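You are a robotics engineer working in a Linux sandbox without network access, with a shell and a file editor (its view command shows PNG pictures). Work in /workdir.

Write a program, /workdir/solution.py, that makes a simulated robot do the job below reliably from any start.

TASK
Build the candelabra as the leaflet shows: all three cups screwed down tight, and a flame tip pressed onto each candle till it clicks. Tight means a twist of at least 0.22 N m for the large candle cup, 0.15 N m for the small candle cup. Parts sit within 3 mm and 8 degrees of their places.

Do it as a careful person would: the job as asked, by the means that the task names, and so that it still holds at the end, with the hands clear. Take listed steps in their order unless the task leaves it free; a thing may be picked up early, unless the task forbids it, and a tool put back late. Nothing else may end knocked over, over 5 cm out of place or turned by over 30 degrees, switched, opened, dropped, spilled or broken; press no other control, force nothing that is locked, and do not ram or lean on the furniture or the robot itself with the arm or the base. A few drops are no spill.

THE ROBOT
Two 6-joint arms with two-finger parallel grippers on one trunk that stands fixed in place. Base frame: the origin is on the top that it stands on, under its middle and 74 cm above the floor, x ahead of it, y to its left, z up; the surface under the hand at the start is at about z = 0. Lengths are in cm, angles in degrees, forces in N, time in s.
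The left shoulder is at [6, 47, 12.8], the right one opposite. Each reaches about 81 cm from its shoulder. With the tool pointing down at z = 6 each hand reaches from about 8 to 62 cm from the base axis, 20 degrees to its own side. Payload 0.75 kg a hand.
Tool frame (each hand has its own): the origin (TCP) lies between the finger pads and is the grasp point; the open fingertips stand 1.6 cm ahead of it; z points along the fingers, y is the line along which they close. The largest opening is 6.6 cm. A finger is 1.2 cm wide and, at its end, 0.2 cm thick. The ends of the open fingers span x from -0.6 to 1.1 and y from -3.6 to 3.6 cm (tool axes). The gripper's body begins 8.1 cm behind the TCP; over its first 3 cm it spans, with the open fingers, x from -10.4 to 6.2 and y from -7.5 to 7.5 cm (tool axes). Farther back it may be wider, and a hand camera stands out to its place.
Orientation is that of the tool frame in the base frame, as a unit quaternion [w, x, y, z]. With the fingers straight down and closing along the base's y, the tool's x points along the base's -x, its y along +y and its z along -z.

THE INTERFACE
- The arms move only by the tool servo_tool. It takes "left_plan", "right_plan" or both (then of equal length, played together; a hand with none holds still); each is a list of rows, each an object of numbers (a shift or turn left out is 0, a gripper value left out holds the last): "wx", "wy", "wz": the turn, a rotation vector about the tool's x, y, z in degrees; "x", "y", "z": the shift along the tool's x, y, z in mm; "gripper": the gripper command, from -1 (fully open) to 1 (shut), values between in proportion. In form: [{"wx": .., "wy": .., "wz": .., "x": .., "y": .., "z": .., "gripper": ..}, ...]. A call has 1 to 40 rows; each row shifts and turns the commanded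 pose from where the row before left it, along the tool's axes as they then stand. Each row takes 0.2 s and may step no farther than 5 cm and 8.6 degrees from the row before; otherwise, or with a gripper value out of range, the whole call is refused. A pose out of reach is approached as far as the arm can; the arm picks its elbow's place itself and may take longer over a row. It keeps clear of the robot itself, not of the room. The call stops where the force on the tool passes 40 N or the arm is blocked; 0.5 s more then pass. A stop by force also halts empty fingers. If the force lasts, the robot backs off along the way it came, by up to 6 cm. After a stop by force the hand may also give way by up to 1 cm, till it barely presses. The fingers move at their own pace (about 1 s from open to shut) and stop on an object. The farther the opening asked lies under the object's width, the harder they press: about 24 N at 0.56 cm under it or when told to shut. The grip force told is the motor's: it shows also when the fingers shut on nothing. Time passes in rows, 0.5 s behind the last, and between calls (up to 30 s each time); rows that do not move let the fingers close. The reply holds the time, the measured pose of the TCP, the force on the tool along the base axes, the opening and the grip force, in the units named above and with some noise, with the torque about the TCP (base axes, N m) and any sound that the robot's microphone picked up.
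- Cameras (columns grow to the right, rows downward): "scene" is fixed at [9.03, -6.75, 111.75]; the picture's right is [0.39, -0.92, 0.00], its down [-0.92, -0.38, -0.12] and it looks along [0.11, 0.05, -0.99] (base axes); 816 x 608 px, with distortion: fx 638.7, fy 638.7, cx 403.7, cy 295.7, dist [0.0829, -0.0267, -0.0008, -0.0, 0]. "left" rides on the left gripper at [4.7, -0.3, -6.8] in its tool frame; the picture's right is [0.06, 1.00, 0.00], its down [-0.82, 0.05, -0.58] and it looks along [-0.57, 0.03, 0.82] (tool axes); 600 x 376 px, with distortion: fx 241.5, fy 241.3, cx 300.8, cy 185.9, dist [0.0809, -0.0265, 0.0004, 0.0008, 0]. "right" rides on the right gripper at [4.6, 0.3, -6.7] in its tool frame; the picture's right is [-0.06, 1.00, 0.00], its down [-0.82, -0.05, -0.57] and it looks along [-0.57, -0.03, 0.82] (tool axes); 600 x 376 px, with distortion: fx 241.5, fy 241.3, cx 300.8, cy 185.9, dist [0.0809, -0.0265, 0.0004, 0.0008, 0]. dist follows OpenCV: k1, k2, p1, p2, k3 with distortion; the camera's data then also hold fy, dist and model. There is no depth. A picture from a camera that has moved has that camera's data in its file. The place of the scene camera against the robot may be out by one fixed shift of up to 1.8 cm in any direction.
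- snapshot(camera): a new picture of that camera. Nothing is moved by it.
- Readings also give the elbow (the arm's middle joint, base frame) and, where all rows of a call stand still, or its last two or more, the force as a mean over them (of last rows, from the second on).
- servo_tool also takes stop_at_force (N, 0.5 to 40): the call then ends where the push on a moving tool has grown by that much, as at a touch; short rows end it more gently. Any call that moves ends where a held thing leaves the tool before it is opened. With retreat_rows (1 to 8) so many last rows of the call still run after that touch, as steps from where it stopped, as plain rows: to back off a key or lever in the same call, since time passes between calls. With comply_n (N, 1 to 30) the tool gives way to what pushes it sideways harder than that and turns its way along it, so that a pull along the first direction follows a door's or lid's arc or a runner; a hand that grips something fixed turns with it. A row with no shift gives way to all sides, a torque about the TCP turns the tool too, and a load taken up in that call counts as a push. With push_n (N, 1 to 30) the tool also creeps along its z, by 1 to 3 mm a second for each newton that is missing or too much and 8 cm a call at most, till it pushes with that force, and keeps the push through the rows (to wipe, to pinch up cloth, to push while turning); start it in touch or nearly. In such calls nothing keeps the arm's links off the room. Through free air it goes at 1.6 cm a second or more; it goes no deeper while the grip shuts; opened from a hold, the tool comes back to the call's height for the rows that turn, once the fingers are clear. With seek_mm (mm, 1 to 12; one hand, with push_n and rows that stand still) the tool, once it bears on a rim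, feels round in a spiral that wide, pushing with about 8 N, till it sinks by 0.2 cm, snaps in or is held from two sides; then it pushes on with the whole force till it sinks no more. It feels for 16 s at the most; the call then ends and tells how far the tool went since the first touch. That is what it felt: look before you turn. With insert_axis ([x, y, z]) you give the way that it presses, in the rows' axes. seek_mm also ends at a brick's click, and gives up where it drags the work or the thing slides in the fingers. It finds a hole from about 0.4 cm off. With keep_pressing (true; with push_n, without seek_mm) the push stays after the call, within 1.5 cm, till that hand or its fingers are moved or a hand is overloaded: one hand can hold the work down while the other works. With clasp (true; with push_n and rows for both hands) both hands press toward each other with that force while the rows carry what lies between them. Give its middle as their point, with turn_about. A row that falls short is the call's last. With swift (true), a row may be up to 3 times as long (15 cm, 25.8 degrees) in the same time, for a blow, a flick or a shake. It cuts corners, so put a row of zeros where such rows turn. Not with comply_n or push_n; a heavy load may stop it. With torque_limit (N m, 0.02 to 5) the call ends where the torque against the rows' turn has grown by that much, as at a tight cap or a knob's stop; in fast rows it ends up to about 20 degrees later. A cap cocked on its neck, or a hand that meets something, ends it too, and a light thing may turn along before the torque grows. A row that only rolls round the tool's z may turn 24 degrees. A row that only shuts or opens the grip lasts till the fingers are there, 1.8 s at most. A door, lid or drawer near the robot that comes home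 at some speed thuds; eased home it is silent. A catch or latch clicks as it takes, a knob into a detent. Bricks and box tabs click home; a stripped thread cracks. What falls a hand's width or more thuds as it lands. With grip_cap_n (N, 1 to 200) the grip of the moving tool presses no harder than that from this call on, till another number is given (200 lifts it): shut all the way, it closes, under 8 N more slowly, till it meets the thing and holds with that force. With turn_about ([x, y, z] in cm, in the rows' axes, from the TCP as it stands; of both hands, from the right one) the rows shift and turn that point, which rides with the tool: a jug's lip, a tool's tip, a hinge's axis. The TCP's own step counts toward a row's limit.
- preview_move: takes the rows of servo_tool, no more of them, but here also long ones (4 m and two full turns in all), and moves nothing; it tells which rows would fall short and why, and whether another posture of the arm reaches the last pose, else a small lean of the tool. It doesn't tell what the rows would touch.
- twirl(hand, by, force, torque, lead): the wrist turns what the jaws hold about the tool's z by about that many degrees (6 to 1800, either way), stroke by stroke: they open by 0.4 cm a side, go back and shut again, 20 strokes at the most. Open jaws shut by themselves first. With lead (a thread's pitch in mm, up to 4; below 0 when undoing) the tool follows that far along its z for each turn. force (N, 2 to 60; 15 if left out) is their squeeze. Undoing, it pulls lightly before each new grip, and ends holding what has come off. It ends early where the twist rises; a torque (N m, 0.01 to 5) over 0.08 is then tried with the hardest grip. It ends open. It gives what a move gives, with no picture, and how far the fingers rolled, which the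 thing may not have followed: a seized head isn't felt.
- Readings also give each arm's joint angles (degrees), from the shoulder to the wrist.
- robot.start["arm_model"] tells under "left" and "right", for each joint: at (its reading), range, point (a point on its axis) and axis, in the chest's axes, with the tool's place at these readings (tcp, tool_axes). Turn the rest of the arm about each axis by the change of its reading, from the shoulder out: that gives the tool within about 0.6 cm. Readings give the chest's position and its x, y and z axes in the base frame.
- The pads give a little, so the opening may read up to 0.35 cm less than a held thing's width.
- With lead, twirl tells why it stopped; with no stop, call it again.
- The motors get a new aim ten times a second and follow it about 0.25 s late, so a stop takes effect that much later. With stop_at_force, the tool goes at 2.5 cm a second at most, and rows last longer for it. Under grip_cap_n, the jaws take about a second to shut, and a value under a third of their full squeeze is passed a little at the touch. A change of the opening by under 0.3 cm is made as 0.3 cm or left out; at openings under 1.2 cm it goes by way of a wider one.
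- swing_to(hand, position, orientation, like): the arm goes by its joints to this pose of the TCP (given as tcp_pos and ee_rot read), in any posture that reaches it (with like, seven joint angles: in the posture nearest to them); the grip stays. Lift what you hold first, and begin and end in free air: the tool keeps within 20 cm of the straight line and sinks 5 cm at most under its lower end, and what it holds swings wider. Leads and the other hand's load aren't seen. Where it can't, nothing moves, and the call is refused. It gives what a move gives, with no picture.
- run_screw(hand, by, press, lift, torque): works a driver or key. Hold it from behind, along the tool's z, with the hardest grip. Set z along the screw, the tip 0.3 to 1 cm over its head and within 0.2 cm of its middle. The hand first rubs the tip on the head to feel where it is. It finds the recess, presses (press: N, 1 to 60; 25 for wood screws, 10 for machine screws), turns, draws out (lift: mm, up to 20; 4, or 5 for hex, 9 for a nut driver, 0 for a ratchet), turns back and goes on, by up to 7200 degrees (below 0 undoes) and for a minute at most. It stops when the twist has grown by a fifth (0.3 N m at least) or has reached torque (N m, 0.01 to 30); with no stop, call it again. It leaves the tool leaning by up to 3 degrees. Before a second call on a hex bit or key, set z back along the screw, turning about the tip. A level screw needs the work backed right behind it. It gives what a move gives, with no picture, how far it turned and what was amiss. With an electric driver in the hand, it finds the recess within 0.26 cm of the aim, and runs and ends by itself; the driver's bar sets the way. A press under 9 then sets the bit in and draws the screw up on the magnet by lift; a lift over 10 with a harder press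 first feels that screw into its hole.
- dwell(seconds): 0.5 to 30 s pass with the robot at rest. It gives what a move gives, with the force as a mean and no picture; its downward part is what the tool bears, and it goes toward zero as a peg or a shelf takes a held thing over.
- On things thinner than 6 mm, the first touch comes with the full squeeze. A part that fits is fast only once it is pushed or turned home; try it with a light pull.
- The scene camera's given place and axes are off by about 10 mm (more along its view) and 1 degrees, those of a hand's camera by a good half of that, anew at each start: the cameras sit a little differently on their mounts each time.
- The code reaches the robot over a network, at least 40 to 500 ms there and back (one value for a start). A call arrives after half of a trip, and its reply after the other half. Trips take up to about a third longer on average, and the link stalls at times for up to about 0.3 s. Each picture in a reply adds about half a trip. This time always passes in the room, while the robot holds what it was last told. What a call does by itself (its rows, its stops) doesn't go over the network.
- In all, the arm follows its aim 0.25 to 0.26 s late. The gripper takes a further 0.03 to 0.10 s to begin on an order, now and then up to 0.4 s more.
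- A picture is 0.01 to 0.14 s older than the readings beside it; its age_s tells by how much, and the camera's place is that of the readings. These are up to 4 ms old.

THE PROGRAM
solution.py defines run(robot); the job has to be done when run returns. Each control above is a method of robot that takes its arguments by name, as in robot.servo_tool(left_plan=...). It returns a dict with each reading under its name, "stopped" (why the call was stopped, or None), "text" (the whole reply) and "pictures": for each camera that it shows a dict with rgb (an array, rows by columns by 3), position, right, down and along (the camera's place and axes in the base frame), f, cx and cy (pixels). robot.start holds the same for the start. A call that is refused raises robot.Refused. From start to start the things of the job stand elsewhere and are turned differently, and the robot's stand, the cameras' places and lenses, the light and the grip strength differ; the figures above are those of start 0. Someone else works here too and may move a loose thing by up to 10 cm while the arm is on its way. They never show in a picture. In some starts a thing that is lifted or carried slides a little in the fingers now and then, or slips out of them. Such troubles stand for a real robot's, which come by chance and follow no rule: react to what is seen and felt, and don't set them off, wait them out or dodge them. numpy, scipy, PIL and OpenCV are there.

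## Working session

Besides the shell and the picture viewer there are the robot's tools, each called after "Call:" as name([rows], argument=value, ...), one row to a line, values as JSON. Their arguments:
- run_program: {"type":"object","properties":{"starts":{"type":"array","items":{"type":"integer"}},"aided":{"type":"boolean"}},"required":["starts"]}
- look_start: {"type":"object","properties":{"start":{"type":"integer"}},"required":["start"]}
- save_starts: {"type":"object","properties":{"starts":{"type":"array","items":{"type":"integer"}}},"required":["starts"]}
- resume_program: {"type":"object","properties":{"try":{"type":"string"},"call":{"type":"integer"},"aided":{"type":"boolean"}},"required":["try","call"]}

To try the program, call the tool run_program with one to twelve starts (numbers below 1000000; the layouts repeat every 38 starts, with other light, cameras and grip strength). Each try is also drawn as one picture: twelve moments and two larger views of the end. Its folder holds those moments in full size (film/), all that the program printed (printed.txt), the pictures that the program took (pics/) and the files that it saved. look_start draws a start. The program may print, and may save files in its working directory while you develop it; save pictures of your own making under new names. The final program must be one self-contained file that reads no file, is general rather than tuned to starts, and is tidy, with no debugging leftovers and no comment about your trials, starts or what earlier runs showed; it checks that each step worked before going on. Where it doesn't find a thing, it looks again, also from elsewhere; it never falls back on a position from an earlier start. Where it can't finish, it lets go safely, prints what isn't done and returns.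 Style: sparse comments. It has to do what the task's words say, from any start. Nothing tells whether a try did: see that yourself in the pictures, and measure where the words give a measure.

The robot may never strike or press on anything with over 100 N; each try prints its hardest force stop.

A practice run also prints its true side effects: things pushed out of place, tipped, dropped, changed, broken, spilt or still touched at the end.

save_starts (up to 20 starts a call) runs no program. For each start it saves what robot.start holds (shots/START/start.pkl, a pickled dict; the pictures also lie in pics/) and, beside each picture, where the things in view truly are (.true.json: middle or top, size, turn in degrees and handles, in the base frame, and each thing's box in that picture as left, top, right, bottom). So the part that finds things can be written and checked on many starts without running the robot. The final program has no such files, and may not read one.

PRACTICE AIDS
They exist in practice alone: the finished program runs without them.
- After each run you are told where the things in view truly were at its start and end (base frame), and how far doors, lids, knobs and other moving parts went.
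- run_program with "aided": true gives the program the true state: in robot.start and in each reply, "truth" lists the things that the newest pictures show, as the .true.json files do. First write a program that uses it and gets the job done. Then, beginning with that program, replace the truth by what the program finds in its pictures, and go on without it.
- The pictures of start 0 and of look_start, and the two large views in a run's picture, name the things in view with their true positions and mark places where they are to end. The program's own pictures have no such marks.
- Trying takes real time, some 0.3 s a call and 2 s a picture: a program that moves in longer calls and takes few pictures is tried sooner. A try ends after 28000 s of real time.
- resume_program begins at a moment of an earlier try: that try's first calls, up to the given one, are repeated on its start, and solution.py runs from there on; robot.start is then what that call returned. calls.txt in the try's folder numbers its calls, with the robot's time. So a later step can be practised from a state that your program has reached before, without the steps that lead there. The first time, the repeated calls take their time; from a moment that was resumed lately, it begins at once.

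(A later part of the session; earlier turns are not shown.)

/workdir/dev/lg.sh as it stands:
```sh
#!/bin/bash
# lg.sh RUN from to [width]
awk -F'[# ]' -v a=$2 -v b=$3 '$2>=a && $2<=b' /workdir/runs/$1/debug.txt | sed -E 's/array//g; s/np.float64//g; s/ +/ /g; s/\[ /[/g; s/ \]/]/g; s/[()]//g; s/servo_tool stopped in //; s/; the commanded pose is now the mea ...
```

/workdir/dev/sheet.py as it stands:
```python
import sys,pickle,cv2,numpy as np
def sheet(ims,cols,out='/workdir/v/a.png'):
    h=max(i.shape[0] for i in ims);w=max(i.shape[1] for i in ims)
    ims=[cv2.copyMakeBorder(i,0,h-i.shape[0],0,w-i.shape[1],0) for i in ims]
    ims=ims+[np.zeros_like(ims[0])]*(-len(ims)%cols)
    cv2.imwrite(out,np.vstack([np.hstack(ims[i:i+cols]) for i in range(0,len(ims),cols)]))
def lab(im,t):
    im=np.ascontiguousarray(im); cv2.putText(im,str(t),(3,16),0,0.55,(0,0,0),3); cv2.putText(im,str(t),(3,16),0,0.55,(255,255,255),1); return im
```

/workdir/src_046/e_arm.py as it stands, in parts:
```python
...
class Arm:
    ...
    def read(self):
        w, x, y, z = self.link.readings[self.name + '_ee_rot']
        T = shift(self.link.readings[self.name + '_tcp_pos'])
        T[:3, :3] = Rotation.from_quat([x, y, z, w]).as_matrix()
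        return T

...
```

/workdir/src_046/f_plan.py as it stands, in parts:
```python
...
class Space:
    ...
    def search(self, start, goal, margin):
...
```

View /workdir/v/b.png

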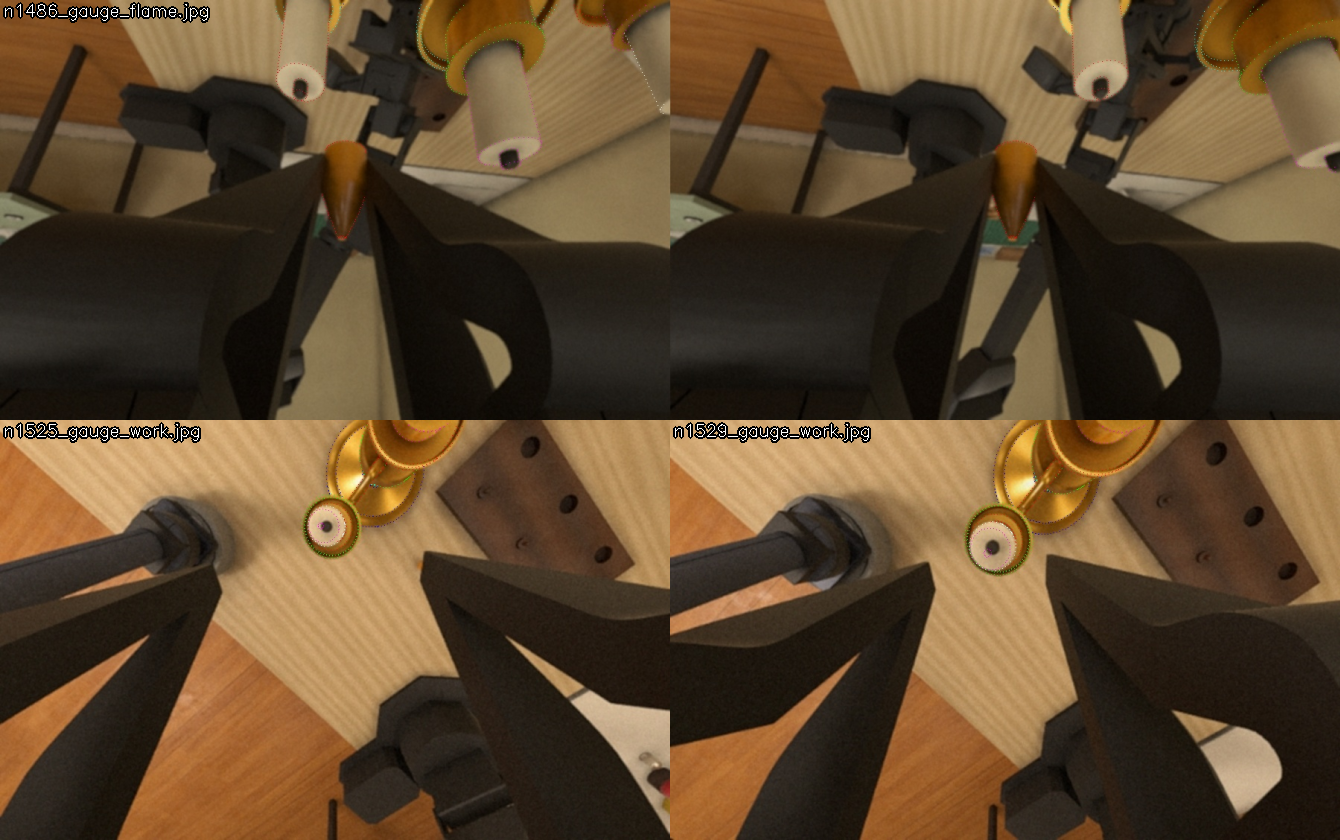

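View /workdir/v/a.png

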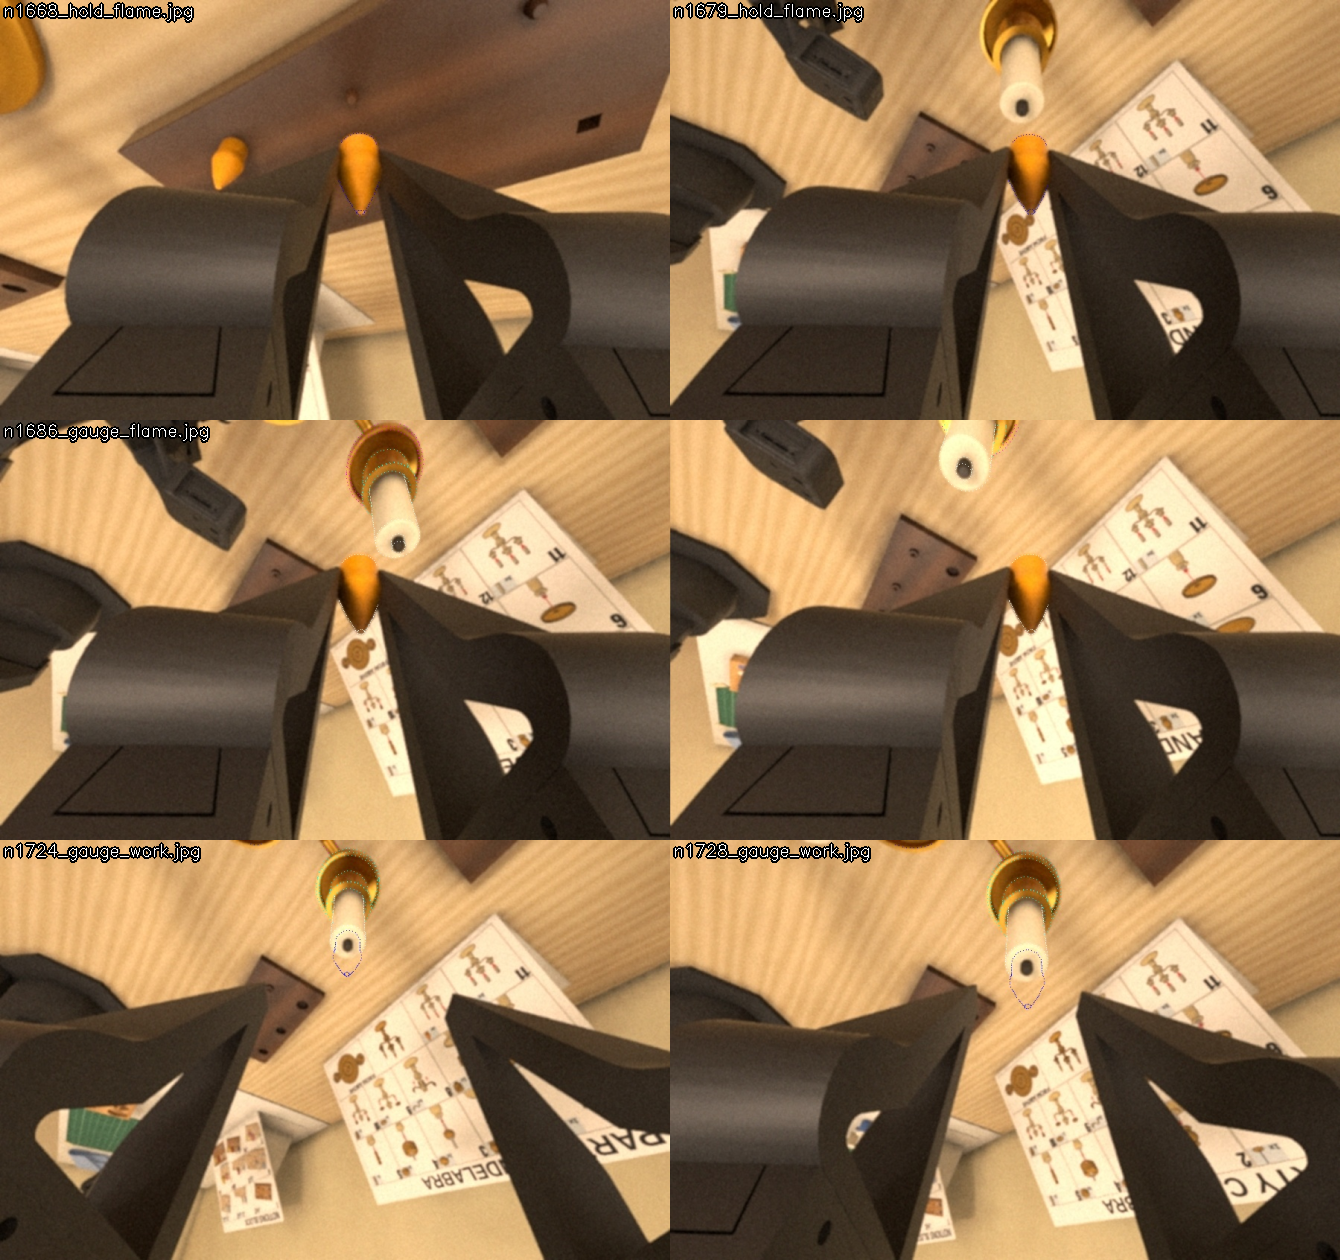

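```bash
cd /workdir; cat > dev/flames.py <<'E'
import sys,re,glob
for run in sys.argv[1:]:
  for d in sorted(glob.glob(f'/workdir/runs/{run}*')):
    L=open(d+'/debug.txt').read().replace('array','').replace('np.float64','').split('\n')
    on=False; out=[]
    for i,l in enumerate(L):
        l=re.sub(r'\s+',' ',l).replace('(','').replace(')','')
        if 'CHECKPOINT 15' in l: on=True
        if not on: continue
        if ' PLAN ' in l: m=re.search(r'(left|right).*tilt ([\d.]+)',l); out.append(f'\n  {l.split()[0]} {m[1]} tilt {m[2]}')
        elif 'gauge' in l and 'held' in l: out.append('doubt'+l.split('doubt')[1])
        elif ' entered ' in l: m=re.search(r'entered (\S+) (\[\]|\[\[.*?\])',l); out.append(f'E{m[1]}{m[2][1:].split(",")[-1] if len(m[2])>2 else ""}')
        elif 'SOUND' in l: out.append(l.split('heard')[1].strip().upper())
        elif 'first touch' in l: out.append('seek'+l.split('touch')[1][2:-1])
        elif 'CONFIRM' in l: out.append('CONF '+l.split('flame')[1][:150].split('[[')[0]+l.split('[[')[1][:20] if '[[' in l else l)
        elif 'TROUBLE' in l and 'missed' not in l: out.append(l.split('|')[0])
    print(d.split('/')[-1],' '.join(out))
E
python3 dev/flames.py 046 | cut -c1-330
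```

```text
046_start100 
046_start101 
  #1346 left tilt 15.0 doubt [0.38 1.22 0.47] E0.05 SNAP seek [0.19, -0.31, -0.61], 'heard': 'snap', 'stopped in row 2 left hand': 'it sank and bears again, or is held from two sides; the commanded pose is now the measured one' E0.65 CONF  0.82 [ 0.01 0. 0.08 -0.02 -1.35 -0. ] [29.47 9.9 25.14] [] 20.6, 9.1, 9.9], 173 
  #1413 left tilt 15.0 doubt [0.4 0.98 0.54] E0.1 SNAP seek [-0.1, -0.07, -0.57], 'heard': 'snap', 'stopped in row 2 left hand': 'it sank and bears again, or is held from two sides; the commanded pose is now the measured one' E0.69 CONF  0.76 [ 0.01 -0.01 0. -0.39 0.14 -0. ] [12.96 8.72 25.04] [] 20.6, 9.2, 9.9], 173 
  #1476 left tilt 15.0 doubt [0.7 0.46 0.44] E-0.12 SNAP seek [0.22, -0.1, -0.54], 'heard': 'snap', 'stopped in row 2 left hand': 'it sank and bears again, or is held from two sides; the commanded pose is now the measured one' E0.5 CONF  0.85 [ 0.01 -0. 0.09 0.03 -0.24 0. ] [21.23 9.37 28.02] [] 20.7, 9.2, 9.9], 173
046_start102 
  #1387 left tilt 45.0 doubt [0.8 1.9 0.67] E-0.11 SNAP seek [0.25, -0.4, -0.62], 'heard': 'snap', 'stops so far': '1, the hardest at 40 N', 'stopped in row 2 left hand': 'it sank and bears again, or is held from two sides; the commanded pose is now the measured one' E0.61 CONF  0.58 [ 0.01 -0. -0.13 -0.23 -0.11 -0. ] [ 32.45 -1
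  #1454 left tilt 45.0 doubt [0.51 1.67 0.51] E-0.13 SNAP seek [-0.14, -0.3, -0.56], 'heard': 'snap', 'stops so far': '1, the hardest at 40 N', 'stopped in row 2 left hand': 'it sank and bears again, or is held from two sides; the commanded pose is now the measured one' E0.62 CONF  0.63 [ 0.01 -0.01 0.06 0.28 0.01 0. ] [ 15.98 -
  #1515 left tilt 45.0 doubt [0.74 0.93 0.4 ] E-0.18 SNAP seek [0.13, -0.29, -0.53], 'heard': 'snap', 'stops so far': '1, the hardest at 40 N', 'stopped in row 2 left hand': 'it sank and bears again, or is held from two sides; the commanded pose is now the measured one' E0.44 CONF  0.59 [ 0. 0.01 -0.06 0.01 -0.33 0. ] [ 24.35 -1
046_start104 
  #1367 left tilt 35.0 doubt [0.44 1.41 0.56] E-0.01 SNAP seek [-0.08, 0.23, -0.57], 'heard': 'snap', 'stopped in row 2 left hand': 'it sank and bears again, or is held from two sides; the commanded pose is now the measured one' E0.7 CONF  0.72 [-0. 0. 0.12 -0.07 -0.14 -0. ] [14.77 -9.87 25.19] [] 22.9, -10.4, 9.9], - 
  #1434 right tilt 45.0 doubt [0.82 1.6 0.67] E0.58 E8 E14 SNAP E20 CONF  0.85 [-0. 0. 0.08 -0.17 -0.14 -0. ] [ 31.29 -11.21 25.08] [] 22.9, -10.5, 9.9], - 
  #1504 left tilt 45.0 doubt [1.14 1.37 0.44] E-0.04 SNAP seek [0.33, -0.34, -0.56], 'heard': 'snap', 'stopped in row 2 left hand': 'it sank and bears again, or is held from two sides; the commanded pose is now the measured one' E0.49 CONF  0.79 [ 0. 0.01 -0.04 -0.22 -0.32 0. ] [ 23.07 -10.46 27.94] [] 22.9, -10.4, 9.9], -
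046_start105 
  #1918 left tilt 35.0 doubt [0.59 1.22 0.61] E0.02 SNAP seek [-0.11, -0.17, -0.6], 'heard': 'snap', 'stopped in row 2 left hand': 'it sank and bears again, or is held from two sides; the commanded pose is now the measured one' E0.69 CONF  0.88 [ 0.01 -0.01 -0.06 -0.02 0.86 0. ] [15.98 -9.4 24.91] [] 24.0, -10.6, 9.9], - 
  #1985 left tilt 45.0 doubt [1.12 2.07 0.66] E-0.11 SNAP seek [0.11, -0.22, -0.56], 'heard': 'snap', 'stopped in row 2 left hand': 'it sank and bears again, or is held from two sides; the commanded pose is now the measured one' E0.57 CONF  0.68 [ 0.01 0.01 -0.09 -0.05 -0.31 -0. ] [ 32.29 -12.27 24.92] [] 24.0, -10.5, 9.9], - 
  #2050 left tilt 45.0 doubt [0.85 1.13 0.45] E-0.16 SNAP seek [0.25, -0.53, -0.53], 'heard': 'snap', 'stopped in row 2 left hand': 'it sank and bears again, or is held from two sides; the commanded pose is now the measured one' E0.48 CONF  0.84 [ 0.01 0. -0.01 0.34 0.45 -0. ] [ 24.07 -10.53 27.97] [] 24.1, -10.4, 9.9], -
046_start106 
  #1418 left tilt 45.0 doubt [0.57 2. 0.55] E-0.11 SNAP seek [0.21, -0.32, -0.56], 'heard': 'snap', 'stopped in row 2 left hand': 'it sank and bears again, or is held from two sides; the commanded pose is now the measured one' E0.59 CONF  0.81 [ 0. 0.01 -0.08 0.06 -0.02 0. ] [ 31.58 -10.92 25. ] [] 22.9, -11.4, 9.9], - 
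  #1485 left tilt 35.0 doubt [0.48 1.36 0.5 ] E-0.02 SNAP seek [0.1, -0.39, -0.49], 'heard': 'snap', 'stopped in row 2 left hand': 'it sank and bears again, or is held from two sides; the commanded pose is now the measured one' E0.63 CONF  0.77 [ 0.01 -0. -0.06 -0.33 -0.4 0. ] [ 15.15 -11.64 25. ] [] 22.9, -11.3, 9.9], - 
  #1552 left tilt 45.0 doubt [0.68 0.97 0.4 ] E-0.16 SNAP seek [0.2, -0.4, -0.55], 'heard': 'snap', 'stopped in row 2 left hand': 'it sank and bears again, or is held from two sides; the commanded pose is now the measured one' E0.5 CONF  0.75 [ 0.01 0. 0.04 -0.14 -0.44 0. ] [ 23.29 -10.95 28.05] [] 23.0, -11.2, 9.9], -
046_start92 
  #1250 left tilt 45.0 doubt [1.06 1.98 0.66] E-0.05 SNAP seek [0.19, -0.52, -0.59], 'heard': 'snap', 'stopped in row 2 left hand': 'it sank and bears again, or is held from two sides; the commanded pose is now the measured one' E0.6 CONF  0.78 [ 0. 0.01 -0.06 -0.01 -0.2 -0. ] [ 30.56 -10.69 24.98] [] 22.7, -8.8, 9.9], -9 
  #1320 left tilt 35.0 doubt [0.62 1.36 0.95] E0.04 SNAP seek [0.02, -0.01, -0.56], 'heard': 'snap', 'stopped in row 2 left hand': 'it sank and bears again, or is held from two sides; the commanded pose is now the measured one' E0.75 CONF  0.85 [-0. 0. -0.21 0.36 0.29 -0. ] [14.3 -7.51 24.91] [] 22.8, -8.8, 9.9], -9 
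  #1381 left tilt 45.0 doubt [0.65 1. 0.45] E-0.14 SNAP seek [0.03, 0.17, -0.56], 'heard': 'snap', 'stopped in row 2 left hand': 'it sank and bears again, or is held from two sides; the commanded pose is now the measured one' E0.52 CONF  0.8 [ 0.01 0. 0.05 -0.21 -0.64 -0. ] [22.5 -8.76 28.03] [] 22.8, -8.7, 9.9], -9
046_start93 
  #1391 left tilt 35.0 doubt [0.47 1.38 0.45] E0.04 seek [0.25, -0.33, -0.1] E0.14 doubt [0.47 1.4 0.44] E0.11 seek [0.26, -0.49, -0.09] E0.2 doubt [0.55 1.45 0.51] E0.08 seek [0.29, -0.33, -0.36] E0.47 E8 E14 E20 E26 #1505 TROUBLE the flame does not click  THUD
046_start95 
  #1404 left tilt 15.0 doubt [0.41 1.18 0.52] E0.1 SNAP seek [0.22, -0.29, -0.57], 'heard': 'snap', 'stopped in row 2 left hand': 'it sank and bears again, or is held from two sides; the commanded pose is now the measured one' E0.66 CONF  0.63 [ 0. -0.01 0.01 0.26 -1.05 0. ] [29.73 10.07 24.98] [] 21.4, 9.6, 9.9], 45. 
  #1472 left tilt 15.0 doubt [0.43 0.97 0.53] E0.1 SNAP seek [0.02, -0.41, -0.54], 'heard': 'snap', 'stopped in row 2 left hand': 'it sank and bears again, or is held from two sides; the commanded pose is now the measured one' E0.71 CONF  0.84 [ 0. -0. -0.14 0.09 0.12 0. ] [13.4 9.1 24.97] [] 21.4, 9.6, 9.9], 46. 
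  #1536 left tilt 15.0 doubt [0.44 0.78 0.67] E0.04 SNAP seek [0.11, -0.02, -0.52], 'heard': 'snap', 'stopped in row 2 left hand': 'it sank and bears again, or is held from two sides; the commanded pose is now the measured one' E0.56 CONF  0.74 [ 0. -0.01 0.05 -0.5 0.05 0. ] [21.64 9.82 28.03] [] 21.4, 9.7, 9.9], 46.
046_start97 
  #1582 left tilt 15.0 doubt [0.51 1.45 0.68] E0.15 25.5] SNAP seek [0.11, -0.15, -0.56], 'heard': 'snap', 'stops so far': '1, the hardest at 40 N', 'stopped in row 2 left hand': 'it sank and bears again, or is held from two sides; the commanded pose is now the measured one' E0.8 24.9] CONF  0.67 [ 0. 0. 0.13 -0.03 0.09 -0. ] [1
  #1646 left tilt 15.0 doubt [1.34 1.88 1.08] E0.33 25.0] E8 25.0] E14 25.0] E20 25.0] E26 25.0] #1704 TROUBLE the flame does not click  THUD, THUD, THUD
046_start98 
  #1638 left tilt 45.0 doubt [1.02 2.12 0.65] E-0.16 SNAP seek [0.17, -0.01, -0.56], 'heard': 'snap', 'stopped in row 2 left hand': 'it sank and bears again, or is held from two sides; the commanded pose is now the measured one' E0.61 CONF  0.68 [-0.01 0.01 -0.08 0.08 0.27 -0. ] [31.47 -9.31 25.11] [] 23.0, -9.1, 9.9], -5 
  #1703 left tilt 35.0 doubt [0.4 1.39 0.45] E-0.03 SNAP seek [-0.17, 0.17, -0.61], 'heard': 'snap', 'stopped in row 2 left hand': 'it sank and bears again, or is held from two sides; the commanded pose is now the measured one' E0.65 CONF  0.79 [-0.01 0. -0.1 -0.09 0.1 0. ] [15.06 -8.94 24.96] [] 23.1, -9.1, 9.9], -5 
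  #1768 left tilt 45.0 doubt [0.68 0.98 0.43] E-0.18 SNAP seek [0.27, -0.32, -0.57], 'heard': 'snap', 'stopped in row 2 left hand': 'it sank and bears again, or is held from two sides; the commanded pose is now the measured one' E0.55 CONF  0.67 [ 0.01 0.01 0.08 0.06 -0.02 0. ] [23.35 -9.03 28.04] [] 23.1, -9.0, 9.9], -5
```

```bash
cd /workdir; ls runs/046_start97 | grep -v "^n"| tr '\n' ' '; tail -5 runs/046_start97/printed.txt | cut -c1-1500; dev/lg.sh 046_start97 1380 1660 260 | grep -v " c [-0-9]"; cat dev/core.py dev/off.py
```

```text
calls.txt ck_0.pkl ck_1.pkl ck_10.pkl ck_11.pkl ck_12.pkl ck_13.pkl ck_14.pkl ck_15.pkl ck_16.pkl ck_2.pkl ck_3.pkl ck_4.pkl ck_5.pkl ck_6.pkl ck_7.pkl ck_8.pkl ck_9.pkl ck_survey.pkl debug.txt film film.png log.pkl pics printed.txt solution.py v0312_found.pkl v0807_gauge_small_pan.pkl v0873_gauge_small_pan.pkl v1619_gauge_flame.pkl v1686_gauge_flame.pkl Trouble: the fingers missed the flame.
Trouble: the fingers missed the flame.
Trouble: the fingers missed the flame.
Trouble: the fingers missed the flame.
Giving up: it went wrong too often. Not fitted: flame, flame.
#1387 gauge f0 b0 sc73 lc85 c74 lp79 sc0 uc0 sp0 v0 c71 a0 sp73 a0 h0 foot [-0.01 0.09 0.12 -0.19 0.23 0.23] held [0.23, 0.25] [0.54 -0.04 -0.59 0.24 0.33 -0.19] doubt [0.49 0.97 0.32]
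#1398 entered -0.15 [[22.1, 8.9, 25.4], -48.0, 5] [[21.9, 8.1, 9.9], 42.0, 0]
#1399 REPLY None {'time': 2134.9, 'the right tool went since the first touch': [0.08, 0.33, -0.26], 'stops so far': '1, the hardest at 40 N'}
#1399 entered 0.16 [[22.2, 9.2, 25.4], -46.0, 1] [[21.9, 8.1, 9.9], 42.0, 0]
#1404 hold candle [0.34 0.37 0.31] open 1.86 [-0.34 -0.04 -0.04 0.1 1.3 -0.05]
#1410 gauge f0 b0 sc72 lc85 c77 lp78 sc0 uc0 sp0 v0 c71 a0 sp71 a0 h0 foot [0.01 0.01 0.15 -0.19 0.23 -0.04] held [0.42, 0.39] [-0.19 0.04 0.19 0.26 -0.06 -0.22] doubt [0.63 0.44 0.29]
#1423 entered -0.07 [[22.0, 8.4, 25.4], -47.0, 2] [[21.9, 8.1, 9.9], 42.0, 0]
#1424 REPLY None {'time': 2176.5, 'the right tool went since the first touch': [0.12, 0.55, -0.17], 'stops so far': '1, the hardest at 40 N'}
#1424 entered 0.12 [[22.1, 8.9, 25.4], -48.0, 6] [[21.9, 8.1, 9.9], 42.0, 0]
#1428 TROUBLE the candle does not go on | thread < bring < fit < attempt
#1428 PLAN candle [45.48 -25.26 3.36] right aside cost 0.62 tilt 40.08 fall 0.0 [16.01 -5.99 0.] [78. 21. 58. -10. 63. 12.] [62. 33. 88. 33. 83. -127.]
#1431 hold candle [0.64 0.62 0.59] open 1.86 [-0.36 0.03 -0. -0.61 0.53 0.53]
#1444 resight candle 0.79 [15.95 -5.93 3.36] tilt 0.03 [[16.0, -5.9, 3.4], 62.0, 0]
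#1451 gauge f81 b74 sc71 lc76 c69 lp76 sc56 uc74 sp57 v59 c80 a78 sp68 a65 h69 foot [0.03 -0.11 0.06 -0.31 -0.34 -0.23]
#1451 FOUND [] missing []
#1451 PLAN candle [15.98 -5.8 3.36] right True cost 1.35 tilt 35.0 fall 0.3 [21.98 8.25 20.24] [61. 21. 105. 39. 61. -109.] [76. 20. 65. -5. 60. 9.]
#1453 resight candle 0.8 [15.87 -5.76 3.36] tilt 0.09 [[16.0, -5.9, 3.4], 62.0, 0]
#1457 resight candle 0.76 [15.89 -5.79 3.36] tilt 0.06 [[16.0, -5.9, 3.4], 62.0, 0]
#1464 reached -0.2 [0.13, 0.04, 0.19], [0.34, -0.19, -0.34]
#1471 hold candle [0.67 0.65 0.61] open 1.84 [0.11 0. -0.32 0.12 0.14 -0.08]
#1474 hold candle [0.63 0.6 0.56] open 1.86 [0.04 -0. 0.02 0.13 0.34 -0.09]
#1482 gauge f0 b0 sc72 lc84 c78 lp77 sc44 uc0 sp0 v0 c71 a0 sp76 a0 h0 foot [-0.01 -0.1 0.1 -0.12 0.23 -0.07] held [0.39, 0.32] [0.59 -0.08 -0.62 1.02 1.3 -0.72] doubt [0.36 0.75 0.28]
#1494 entered -0.21 [[22.0, 8.9, 25.4], -14.0, 3] [[21.9, 8.1, 9.9], 42.0, 0]
#1495 REPLY None {'time': 2284.3, 'the right tool went since the first touch': [0.09, 0.19, -0.3], 'stops so far': '1, the hardest at 40 N'}
#1495 entered 0.12 [[22.1, 9.1, 25.4], -13.0, 1] [[21.9, 8.1, 9.9], 42.0, 0]
#1500 hold candle [0.27 0.22 0.22] open 1.86 [-0.23 0.02 -0.01 0.09 0.78 -0.04]
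#1500 TROUBLE the candle slipped in the fingers | check_hold < thread < bring < fit < attempt
#1500 PLAN candle [15.9 -5.79 3.36] right aside cost 0.6 tilt 37.59 fall 0.0 [18. -5.99 0.] [73. 25. 50. 2. 69. 4.] [61. 33. 86. 30. 84. -126.]
#1503 hold candle [0.6 0.57 0.56] open 1.86 [-0.5 0.06 0.34 -0.77 1.72 0.65]
#1517 resight candle 0.83 [17.83 -5.93 3.36] tilt 0.07 [[17.9, -5.9, 3.4], 98.0, 0]
#1524 gauge f82 b67 sc72 lc74 c71 lp77 sc59 uc75 sp68 v58 c53 a79 sp69 a66 h67 foot [0.03 0.11 0.07 -0.31 -0.34 -0.33]
#1524 FOUND [] missing []
#1524 PLAN candle [17.95 -5.83 3.36] right True cost 1.34 tilt 35.0 fall 0.3 [22. 8.26 20.25] [59. 22. 102. 38. 63. -110.] [76. 20. 65. -6. 60. 9.]
#1526 resight candle 0.88 [17.83 -5.81 3.36] tilt 0.08 [[17.9, -5.9, 3.4], 98.0, 0]
#1530 resight candle 0.8 [17.89 -5.86 3.36] tilt 0.07 [[17.9, -5.9, 3.4], 98.0, 0]
#1537 reached -0.09 [0.04, -0.05, 0.06], [-0.04, 0. , 0.]
#1544 hold candle [0.71 0.7 0.66] open 1.84 [0.01 -0.01 -0.17 -0.06 0.41 0.04]
#1547 hold candle [0.66 0.34 0.4] open 1.84 [0.02 0. -0. 0.16 0.19 -0.12]
#1557 gauge f0 b0 sc54 lc61 c68 lp64 sc0 uc0 sp0 v0 c64 a0 sp60 a0 h0 foot [-0.05 -0.19 0.06 -0.22 0.07 -0.44] held [0.56, 0.6] [0.09 0. -0.08 -0.15 0.89 0.11] doubt [0.33 0.72 0.29]
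#1571 entered 0.44 [[21.9, 8.1, 24.8], 18.0, 2] [[21.9, 8.1, 9.9], 42.0, 0]
#1573 down 0.46
#1581 gauge f0 b0 sc71 lc80 c60 lp77 sc77 uc64 c70 sp59 v0 c78 a0 sp71 a0 h0 foot [0.06 0.12 0.18 0.06 0.16 0.84]
#1581 CONFIRM candle 0.7 [0.01 -0.04 -0.02 0.28 0.35 -0.] [22.05 8.19 23.69] [[21.9, 8.1, 23.6], 21.0, 0] [[21.9, 8.1, 9.9], 42.0, 0]
#1582 CHECKPOINT 15 cpu 183.01 t 2396.1 15:39 MB 259
#1582 PLAN flame [34.29 31.66 3.7] left True cost 1.49 tilt 15.0 fall 0.0 [13.93 9.49 23.63] [-20. 10. 116. -15. 64. -43.] [-82. -5. 92. 6. 80. 153.]
#1585 resight flame 0.85 [34.34 31.76 3.7] tilt 0.01 [[34.1, 31.5, 3.7], -90.0, 0]
#1589 resight flame 0.9 [34.34 31.75 3.7] tilt 0.01 [[34.1, 31.5, 3.7], -90.0, 0]
#1596 reached -0.23 [0.22, 0.06, 0.18], [0.01, -0.4 , 0.15]
#1603 hold flame [0.39 0.49 0.42] open 1.36 [-0.25 0.02 -0.06 -0.21 -0.39 -0.05]
#1613 braced right 2.83 [63. 26. 105. 68. 27. -4.] tilt 45.0 err [-0.03 -0.12 0.] [-1.03 0.06 0.1] [-1.6, -7.2, 8.6] [[21.9, 8.1, 9.9], 43.0, 0]
#1614 hold flame [0.6 0.57 0.41] open 1.36 [-0.07 0.01 0.08 0.54 -0.14 0.15]
#1619 gauge f82 b0 sc0 lc31 c0 lp71 sc67 uc5 c0 sp50 v26 c89 a0 sp0 a57 h46 foot [-0.02 0.12 -0.02 0.11 -0.07 -0.4] held [0.67, 0.6] [0.02 -0.01 -0.03 0.07 -0.35 0.01] doubt [0.51 1.45 0.68]
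#1632 entered 0.15 [[13.7, 9.6, 25.5], 5.0, 2] [[21.9, 8.2, 9.9], 43.0, 0]
#1633 STOP row 2 left hand: it sank and bears again, or is held from two sides
#1633 SOUND heard snap
#1633 REPLY stopped in row 2 left hand: it sank and bears again, or is held from two sides {'time': 2479.2, 'the left tool went since the first touch': [0.11, -0.15, -0.56], 'heard': 'snap', 'stops so far': '1, the hardest at 40 N', 'stopped in row 2 left hand
#1633 entered 0.8 [[13.8, 9.4, 24.9], 4.0, 1] [[21.9, 8.2, 9.9], 43.0, 0]
#1645 gauge f71 f67 b0 sc71 lc62 c50 lp58 sc59 uc44 c60 sp57 v0 c85 a0 sp50 a0 h68 foot [0.02 0.17 0.03 0.08 0.08 0.4]
#1645 CONFIRM flame 0.67 [0. 0. 0.13 -0.03 0.09 -0.] [13.71 9.97 25.09] [[13.8, 9.7, 25.0], 4.0, 1] [[21.9, 8.2, 9.9], 43.0, 0]
#1646 CHECKPOINT 16 cpu 190.91 t 2501.8 15:42 MB 259
#1646 PLAN flame [34.25 24.65 3.7] left True cost 1.55 tilt 15.0 fall 0.0 [30.09 6.89 23.44] [-39. 3. 126. 3. 37. -12.] [-59. 12. 70. -1. 84. -3.]
#1650 resight flame 0.84 [34.28 24.72 3.7] tilt 0.04 [[13.8, 9.7, 25.0], 4.0, 1]
#1654 resight flame 0.88 [34.27 24.76 3.7] tilt 0.04 [[13.8, 9.7, 25.0], 4.0, 1]
import glob,os,sys
os.environ.setdefault('OPENBLAS_NUM_THREADS','1')
for _f in sorted(glob.glob('/workdir/src/[a-z]_*.py')):
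    exec(compile(open(_f).read(),_f,'exec'),globals())
import pickle,time
from sheet import sheet,lab
np.set_printoptions(precision=2,suppress=True,linewidth=220)
def campose(pic):
    u,_,vt=np.linalg.svd(np.column_stack([pic['right'],pic['down'],pic['along']])); T=shift(pic['position']); T[:3,:3]=u@vt; return T
def readpose(st,h):
    q=st[h+'_ee_rot']; T=shift(st[h+'_tcp_pos']); T[:3,:3]=Rotation.from_quat([q[1],q[2],q[3],q[0]]).as_matrix(); return T
COL=[(255,0,0),(0,255,0),(255,0,255),(255,255,0),(0,0,255),(255,255,255)]*9
def overlay(s,bodies=None,k=3,box=None,pad=15,gamma=1,size=None):
    bodies=[b for b in s.bodies if b.margin is None] if bodies is None else bodies
    U=[s.project(apply(b.pose,s.outline(b,None if b in s.bodies else s.bodies)[:,:3])) for b in bodies]; A=np.vstack(U+[np.zeros((0,2))]); w,h=s.size
    if box is None and not len(A): box=(0,0,w,h)
    x0,y0,x1,y1=box or (int(max(0,A[:,0].min()-pad)),int(max(0,A[:,1].min()-pad)),int(min(w,A[:,0].max()+pad)),int(min(h,A[:,1].max()+pad)))
    if size: k=size/max(x1-x0,y1-y0)
    im=cv2.resize((255*(s.rgb[y0:y1,x0:x1,::-1]/255.)**gamma).astype(np.uint8),None,fx=k,fy=k,interpolation=cv2.INTER_CUBIC)
    for u,c in zip(U,COL):
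        for x,y in ((u-[x0,y0]+.5)*k-.5): cv2.circle(im,(int(round(x)),int(round(y))),1 if k>2.2 else 0,c,-1)
    return im
KIND={'candelabra foot':'foot','vase column':'vase','column bead':'bead','arm hub':'hub','upper column':'upper column','large drip pan':'large pan','small drip pan':'small pan','battery candle':'candle','large candle cup':'large cup','small candle cup':'small cup','flame tip':'flame','candle arm':'arm'}

class Packer(pickle.Pickler):
    def persistent_id(self,o):
        if isinstance(o,Arm): return ('arm',o.name,None if o.table is None else tuple(o.table))
        if isinstance(o,list):
            for k,v in SHAPES.items():
                if v is o: return ('shape',k)
        if isinstance(o,np.ndarray) and o.ndim==3 and o.shape[0]>300:
            return ('img',cv2.imencode('.png',o)[1].tobytes()) if o.dtype==np.uint8 else ('none',)
class Unpacker(pickle.Unpickler):
    def persistent_load(self,p):
        if p[0]=='arm': return type('A',(),dict(name=p[1],table=np.array(p[2])))
        if p[0]=='shape': return SHAPES[p[1]]
        if p[0]=='img': return cv2.imdecode(np.frombuffer(p[1],np.uint8),1)
def views(pattern):
    out=[]
    for f in sorted(glob.glob('/workdir/runs/'+pattern)):
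        V=Unpacker(open(f,'rb')).load()
        for v in V: v.smooth=cv2.GaussianBlur(v.rgb.astype(np.float32),(0,0),.6); v.file=f
        out.append(V)
    return out
import sys,os; sys.path.insert(0,'/workdir/dev'); os.chdir('/tmp')
from harness import *
import harness
class R:
    start={}
    class Refused(Exception): pass
    def preview_move(**k): return {'text':'every row is in reach','stopped':None}
def load(path):
    b=restore(R,path); b.link.readings=pickle.load(open('/workdir/runs/'+path,'rb'))[0].link.readings; return b
def setq(arm,q):
    T=arm.shoulder@forward(q); r=arm.link.readings; m=-arm.side
    r[arm.name+'_joint angles']=list(np.insert(np.array(q)*[m,1,1,m,1,m],2,0)); r[arm.name+'_tcp_pos']=list(T[:3,3]); r[arm.name+'_ee_rot']=list(np.roll(Rotation.from_matrix(T[:3,:3]).as_quat(),1)); arm.aim=T
def desc(p): return p and f"{p.arm.name} c{p.cost:.1f} tilt{between(-p.grip[:3,2],Z):.0f} to {p.pose[:3,3].round(1)} pick {p.pick} put {p.put}"
def topview(b,paths=()):
    k=7; im=np.full((90*k,140*k,3),30,np.uint8)
    def px(p): return int((70-p[1])*k),int((80-p[0])*k)
    for p in b.fixed: cv2.circle(im,px(p),2,(int(min(255,70+p[2]*12)),)*3,-1)
    for q in b.parts:
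        for p in q.cloud(): cv2.circle(im,px(p),1,(0,160,255),-1)
    for P in paths:
        for p in P: cv2.circle(im,px(p),2,(0,255,0),-1)
    cv2.imwrite('/workdir/v/a.png',im)
```

```bash
cd /workdir; cat src/d_vision.py; sed -n 1,200p src/i_grasp.py
```

```text
# ---------------------------------------------------------------- fitting shapes to pictures

FINE = 4


class Var:
    """An uncertain link in a chain of poses: its value, and the spread about where it began."""

    def __init__(self, T=np.eye(4), shift_spread=0.0, turn_spread=0.0):
        self.T = self.prior = T
        self.spread = np.r_[np.ones(3) * shift_spread, np.ones(3) * turn_spread]


@contextlib.contextmanager
def spreads(links, factor):
    """Lets these links be that much looser for a while."""
    before = [var.spread for var in links]
    for var in links:
        var.spread = var.spread * factor
    try:
        yield
    finally:
        for var, spread in zip(links, before):
            var.spread = spread


def resolve(chain):
    T, links = np.eye(4), []
    for link in chain:
        T = T @ (link.T if isinstance(link, Var) else link)
        if isinstance(link, Var) and link.spread.any():
            links.append((link, T))
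    return T, links


class Body:
    """Shapes, each at its offset, at the end of a chain of poses. With a margin it only hides others."""

    def __init__(self, shapes, chain, margin=None):
        self.shapes, self.chain, self.margin = shapes, chain, margin

    @property
    def pose(self):
        return resolve(self.chain)[0]


class Sight:
    """A picture, the chain that leads to its camera, and the bodies to look for in it."""

    def __init__(self, picture, chain, bodies=()):
        self.chain, self.bodies, self.rgb = chain, list(bodies), picture['rgb']
        self.focal = np.array([picture['f'], picture.get('fy', picture['f'])])
        self.centre = np.array([picture['cx'], picture['cy']])
        self.lens = np.array(picture.get('dist', np.zeros(5)), float)
        self.size = np.array(self.rgb.shape[1::-1])
        self.smooth = cv2.GaussianBlur(self.rgb.astype(np.float32), (0, 0), 0.6)

    @property
    def pose(self):
        return resolve(self.chain)[0]

    def project(self, points, camera=None):
        Q = apply(inv(self.pose if camera is None else camera), points)
        x, y = np.moveaxis(Q[..., :2] / np.maximum(Q[..., 2:], 1e-3), -1, 0)
        r2 = np.minimum(x * x + y * y, 2.6)
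        k1, k2, p1, p2, k3 = self.lens
        k = 1 + r2 * (k1 + r2 * (k2 + r2 * k3))
        return np.stack([x * k + 2 * p1 * x * y + p2 * (r2 + 2 * x * x),
                         y * k + p1 * (r2 + 2 * y * y) + 2 * p2 * x * y], -1) * self.focal + self.centre

    def rays(self, pixels):
        pixels = np.asarray(pixels, float)
        K = np.array([[self.focal[0], 0, self.centre[0]], [0, self.focal[1], self.centre[1]], Z])
        flat = cv2.undistortPointsIter(pixels.reshape(-1, 1, 2), K, self.lens, None, None, (3, 20, 1e-7))
        return unit(np.insert(flat.reshape(pixels.shape), 2, 1, -1)) @ self.pose[:3, :3].T

    def on_plane(self, pixels, height):
        eye, rays = self.pose[:3, 3], self.rays(pixels)
        return eye + rays * (height - eye[2]) / np.minimum(rays[..., 2:], -0.02)

    def inside(self, pixels, border=3):
        return ((pixels > border) & (pixels < self.size - 1 - border)).all(-1)

    def sees(self, points):
        camera = self.pose
        seen = self.inside(self.project(points, camera)) & (unit(points - camera[:3, 3]) @ camera[:3, 2] > 0.4)
        seen[seen] = ~self.hidden(points[seen], [body for body in self.bodies if body.margin is not None])
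        return seen

    def showing(self, bodies):
        view = copy.copy(self)
        view.bodies = self.bodies + list(bodies)
        return view

    def hidden(self, points, bodies):
        eye = self.pose[:3, 3]
        out = np.zeros(len(points), bool)
        for body in bodies:
            T = body.pose
            for shape, offset in body.shapes:
                back = inv(T @ offset)
                extra = () if body.margin is None or not isinstance(shape, Hull) else (body.margin,)
                out[~out] = shape.hides(apply(back, points[~out]), apply(back, eye), *extra)
        return out

    def outline(self, body, others=None, spacing=2.5):
        """The body's edges that can be seen, in its own frame, each followed by its tone."""
        T, camera = body.pose, self.pose
        rows = []
        for shape, offset in body.shapes:
            eye = apply(inv(T @ offset), camera[:3, 3])
            E = shape.edges(eye, spacing * norm(eye - shape.cloud.mean(0)) / self.focal[0])
            rows.append(np.column_stack([apply(offset, E[:, :3]), E[:, 3:6] @ offset[:3, :3].T,
                                         E[:, 6:9] @ offset[:3, :3].T, E[:, 9], np.tile(shape.tone, (len(E), 1))]))
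        E = np.vstack(rows)
        P = apply(T, E[:, :3])
        keep = self.inside(self.project(P, camera)) & ((P - camera[:3, 3]) @ camera[:3, 2] > 1)
        keep[keep] = ~self.hidden(P[keep], self.bodies if others is None else [body, *others])
        return E[keep]

    def trace(self, T, E):
        """Places, pixels, outward normals in the picture, and pixels gained per cm, of edges at pose T."""
        P = apply(T, E[:, :3])
        pixels = self.project(P[:, None] + np.vstack([np.zeros(3), np.eye(3) * 0.01]))
        slope = (pixels[:, 1:] - pixels[:, :1]) * 100
        tangent, outward = (np.einsum('ni,nij->nj', E[:, k:k + 3] @ T[:3, :3].T, slope) for k in (3, 6))
        normal = unit(tangent[:, ::-1] * [1, -1])
        normal *= np.where((normal * outward).sum(1) < 0, -1, 1)[:, None]
        return P, pixels[:, 0], normal, np.einsum('nij,nj->ni', slope, normal)

    def measure(self, pixels, normal, reach, tones):
        """Offset to the nearest clear edge along each normal, and how far to trust it.

        A wide search takes only edges with the right tone on their inner side.
        """
        t = np.arange(-reach - 1, reach + 1.01, 0.5)
        colour = sample(self.smooth, pixels[:, None] + normal[:, None] * t[:, None], cv2.INTER_CUBIC)
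        step, t = norm((colour[:, 2:] - colour[:, :-2]) * [0.7, 0.8, 1.3], axis=2), t[1:-1]
        if reach > FINE:
            level = np.einsum('ntc,nc->nt', np.log(colour.clip(0) + 8), tones)
            step = np.where(tones.any(1, keepdims=True), (level[:, :-2] - level[:, 2:]).clip(0), step / 2)
        peak = np.zeros_like(step)
        peak[:, 1:-1] = (step[:, 1:-1] >= step[:, 2:]) & (step[:, 1:-1] > step[:, :-2])
        i = np.arange(len(step))
        j = (peak * np.minimum(step, 30) * np.exp(-(t / reach) ** 2)).argmax(1).clip(1, len(t) - 2)
        a, b, c = step[i, j - 1], step[i, j], step[i, j + 1]
        offset = t[j] + 0.25 * (a - c) / np.minimum(a - 2 * b + c, -1e-6) * peak[i, j]
        return offset, ((b - 3) / 10).clip(0, 1) * peak[i, j]


def sample(image, pixels, mode=cv2.INTER_LINEAR):
    pixels = pixels.astype(np.float32)
    return cv2.remap(image, pixels[..., 0], pixels[..., 1], mode, borderMode=cv2.BORDER_REPLICATE)


class Fit:
    """Moves every free link until the bodies' edges lie on the edges in the sights."""

    def __init__(self, sights, reaches=(6, 4, 3, 2, 1.5, 1.5)):
        self.pairs = [(s, b) for s in sights for b in s.bodies if b.margin is None]
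        self.columns = {}
        for sight, body in self.pairs:
            for var, _ in resolve(sight.chain)[1] + resolve(body.chain)[1]:
                self.columns.setdefault(var, 6 * len(self.columns))
        self.size = 6 * len(self.columns)
        spread = np.concatenate([var.spread for var in self.columns])
        self.stiffness = np.maximum(spread, 1e-5) ** -2.0
        for k, reach in enumerate(reaches):
            if k % 3 == 0:
                self.edges = [s.outline(b) for s, b in self.pairs]
            self.improve(reach)

    def lever(self, chain, points, gains):
        J = np.zeros((len(points), self.size))
        for var, T in resolve(chain)[1]:
            k = self.columns.get(var)
            if k is not None:
                J[:, k:k + 3] += gains @ T[:3, :3]
                J[:, k + 3:k + 6] += np.radians(np.cross(points - T[:3, 3], gains) @ T[:3, :3])
        return J

    def improve(self, reach):
        blocks = []
        for (sight, body), E in zip(self.pairs, self.edges):
            if len(E):
                P, pixels, normal, gains = sight.trace(body.pose, E)
                offset, trust = sight.measure(pixels, normal, reach, E[:, 10:])
                worth = np.maximum(E[:, 9], 0.4 * (reach <= FINE))
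                J = self.lever(body.chain, P, gains) - self.lever(sight.chain, P, gains)
                used = np.flatnonzero(J.any(0))
                blocks.append((sight, body, J[:, used], used, offset, trust * worth, worth))
        pull = -np.concatenate([twist(inv(var.prior) @ var.T) for var in self.columns]) * self.stiffness
        step = np.zeros(self.size)
        for k in range(4):
            H, g = np.diag(self.stiffness), pull.copy()
            for _, _, J, used, offset, trust, _ in blocks:
                weight = trust / (1 + ((offset - J @ step[used]) / (0.3 * reach)) ** 2) ** (1 if k else 0.5)
                weight = weight / (0.6 * reach) ** 2
                H[np.ix_(used, used)] += J.T @ (J * weight[:, None])
                g[used] += J.T @ (weight * offset)
            step = np.linalg.solve(H, g)
        for var, k in self.columns.items():
            var.T = var.T @ motion(step[k:k + 6])
        self.information = H
        self.hits = [(s, b, (trust * (abs(offset - J @ step[used]) < 0.7)).sum(), most.sum())
                     for s, b, J, used, offset, trust, most in blocks]

    def score(self, *bodies):
        """The share of the expected edges that were found."""
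        rows = [(h, n) for _, body, h, n in self.hits if body in bodies or not bodies]
        return sum(h for h, _ in rows) / (sum(n for _, n in rows) + 5)

    def doubt(self, chain, other, point):
        """Standard deviations along x, y and z of a point on one chain against another chain."""
        P = np.tile(point, (3, 1))
        J = self.lever(chain, P, np.eye(3)) - self.lever(other, P, np.eye(3))
        return np.sqrt(np.diag(J @ np.linalg.solve(self.information, J.T)))
# ---------------------------------------------------------------- choosing how to hold a part

# Per kind: the point between the pads, the width there, how far the fingertips pass it, and their best tilt from its axis.
Grip = collections.namedtuple('Grip', 'point width depth tilt')
GRIPS = {'foot': Grip(17 * Z, 0.78, 0.9, 30), 'vase': Grip(2.5 * Z, 3.76, 0.7, 45), 'bead': Grip(1.05 * Z, 3.2, 0.5, 30),
         'hub': Grip(1.6 * Z, 5.4, 0.7, 30), 'upper column': Grip(3.3 * Z, 2.1, 0.7, 30),
         'large pan': Grip(0.78 * Z, 5.8, 0.4, 20), 'small pan': Grip(0.78 * Z, 4.6, 0.4, 20),
         'large cup': Grip(2.4 * Z, 3.3, 0.8, 0), 'small cup': Grip(2.4 * Z, 2.7, 0.8, 0),
         'arm': Grip(STUD * X + 4.69 * Z, 1.8, 0.4, 60), 'candle': Grip(3.9 * Z, 2.0, 0.6, 25),
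         'flame': Grip(1.1 * Z, 1.5, 0.6, 20)}
TILTS = (0, 15, 25, 35, 45, 55, 65, 80)
SPINS = [turn(Z * angle) for angle in range(0, 360, 15)]
SIDEWAYS = [a for a in range(0, 360, 15) if abs(a % 180 - 90) <= 30]
STANDOFF = 6
# Balls round the robot's stands, from which it keeps its hands out: middle and radius.
GUARDS = np.array([(6, 47, 4.8, 12), (6, -47, 4.8, 12), (0, 0, 4.8, 8)])


@functools.cache
def grasp(kind, heading, tilt, roll):
    """The tool's pose in the part's frame."""
    point, width, depth, _ = GRIPS[kind]
    pad = np.array([0.3 * (tilt > 0), 0, 1.6 - (depth if tilt < 40 else min(depth, max(0.25, width / 2 - 0.5)))])
    if tilt > 125:
        point, pad = Z * min(point[2] + 0.7 * depth, CLOUDS[kind][:, 2].max() - 0.15), np.array([0.85 if roll else -0.2, 0, 1.6])
    return shift(point) @ pointing(heading, tilt, roll) @ shift(-pad)


def gape(kind, extra=None):
    return min(WIDEST, GRIPS[kind].width + (extra or (1.4 if kind == 'arm' else 2.2)))


class Seat:
    """Where a part may go: poses that are all equally good, and from how high it has to come down to them."""

    def __init__(self, poses, rise=3.0, fall=0.0, tilts=TILTS, headings=range(0, 360, 15), grips=None):
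        self.poses, self.rise, self.fall = poses, rise, fall
        self.tilts, self.headings, self.grips = tilts, headings, grips


class Plan:
    def __init__(self, cost, arm, grip, pick, pose, put, fall):
        self.cost, self.arm, self.grip, self.pick, self.pose, self.put, self.fall = cost, arm, grip, pick, pose, put, fall


class Chooser:
    """Finds the best way for one arm to take a part and bring it to a seat."""

    def __init__(self, arm, kind, points, failed):
        self.arm, self.kind, self.failed, self.memory = arm, kind, failed, {}
        self.open = Space(arm, points, gape(kind))
        self.narrow = Space(arm, points, gape(kind, 1.0))
        self.itself = Space(arm, CLOUDS[kind] + 50 * Z, gape(kind))

    def recall(self, method, T, *more, guess=None):
        """A method's answer for a pose, worked out once; or, till then, the guess if one is given."""
        key = (method.__name__, *more, (T.round(2) + 0.0).tobytes())
        if key not in self.memory and guess is None:
            self.memory[key] = method(T, *more)
        return self.memory.get(key, guess)

    def posture(self, T, rise):
        """The strain and the joints for a tool pose, with room to draw back and to rise."""
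        options = []
        for q in self.arm.solutions(T) if T[2, 2] < 0.1 else []:
            near = [nearest(self.arm.solutions(P), q) for P in (T @ shift(-STANDOFF * Z), shift(rise * Z) @ T)]
            if all(p is not None and p[4] * q[4] > 0 and abs(p - q).max() < 45 for p in near):
                leverage = (self.kind == 'foot') * (max(0, 95 - q[2]) / 15) ** 2
                options.append((max(map(strain, near + [q])) + 3 * (q[4] < 0) + (q[3] / 100) ** 2 + leverage, q))
        return min(options, key=first, default=(np.inf, None))

    def crowding(self, space, poses, q):
        least = np.full(2, 9.0)
        for T in poses:
            least = np.minimum(least, space.gaps(T))
            if least[0] < 0.12 or least[1] < 0.6:
                return np.inf
        if space.forearm_gap(q) < 1.5:
            return np.inf
        intrusion = (GUARDS[:, 3] - norm(apply(poses[0], space.extremes)[:, None] - GUARDS[:, :3], axis=2)).max()
        return 0.4 / (least[0] + 0.3) + 1.5 / (least[1] + 0.3) + 4 * max(0, intrusion)

    def fits(self, grip):
        return all(min(self.itself.gaps(shift(50 * Z) @ grip @ shift(-d * Z))) > 0.15 for d in (0, 1.5, 3))

    def taking(self, T):
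        poses = [T @ shift(-d * Z) for d in (0, 2, 4, STANDOFF)] + [shift(4 * Z) @ T]
        repeats = sum(norm(twist(inv(T) @ F) * [10, 10, 10, 1, 1, 1]) < 45 for F in self.failed)
        return 3 * repeats + self.crowding(self.open, poses, self.recall(self.posture, T, 4)[1])

    def putting(self, T, rise, most):
        """The crowding on the way down, and how far the part has to be left to slide by itself."""
        q = self.recall(self.posture, T, rise)[1]
        for fall in np.arange(most % 1, most + 0.1, 1.0):
            low = shift(fall * Z) @ T
            poses = [low @ shift(-d * Z) for d in (0, 2, 4)] + [shift(h * Z) @ T for h in np.arange(fall + 2, rise, 2.5)]
            cost = self.crowding(self.narrow, poses, q)
            if cost < np.inf:
                return cost + 0.6 * fall, fall
        return np.inf, 0

    def best(self, pose, seat, limit=25.0):
        """The best plan from where the part lies; where the seat names grips, it is in the hand already."""
        rise, grips, pairs = seat.rise, seat.grips, []
        for tilt, grip in grips or [(tilt, grasp(self.kind, heading, tilt, roll)) for tilt in seat.tilts
                                    for heading in seat.headings for roll in (0, 180)]:
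            goals = [goal for goal in seat.poses
                     if self.recall(self.putting, goal @ grip, rise, seat.fall, guess=(0, 0))[0] < limit
                     and self.recall(self.posture, goal @ grip, rise, guess=(0, 0))[0] < limit]
            if goals and self.recall(self.taking, pose @ grip, guess=0) < limit:
                skew = (min(tilt, 180 - tilt) - GRIPS[self.kind].tilt) / 25
                cost = 0 if grips else 0.6 * self.recall(self.posture, pose @ grip, 4)[0] + skew ** 2
                pairs += [(cost + self.recall(self.posture, goal @ grip, rise)[0], grip, goal) for goal in goals if cost < limit]
        plan = None
        for cost, grip, goal in sorted(pairs, key=first):
            if cost + 0.5 > limit:
                break
            if not grips and self.recall(self.putting, goal @ grip, rise, seat.fall, guess=(0, 0))[0] < limit:
                cost += self.recall(self.taking, pose @ grip) if self.recall(self.fits, grip) else np.inf
            if cost < limit:
                extra, fall = self.recall(self.putting, goal @ grip, rise, seat.fall)
                if cost + extra < limit:
                    limit = cost + extra
                    plan = Plan(limit, self.arm, grip, self.recall(self.posture, pose @ grip, 4)[1], goal,
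                                self.recall(self.posture, goal @ grip, rise)[1], fall)
        return plan
```

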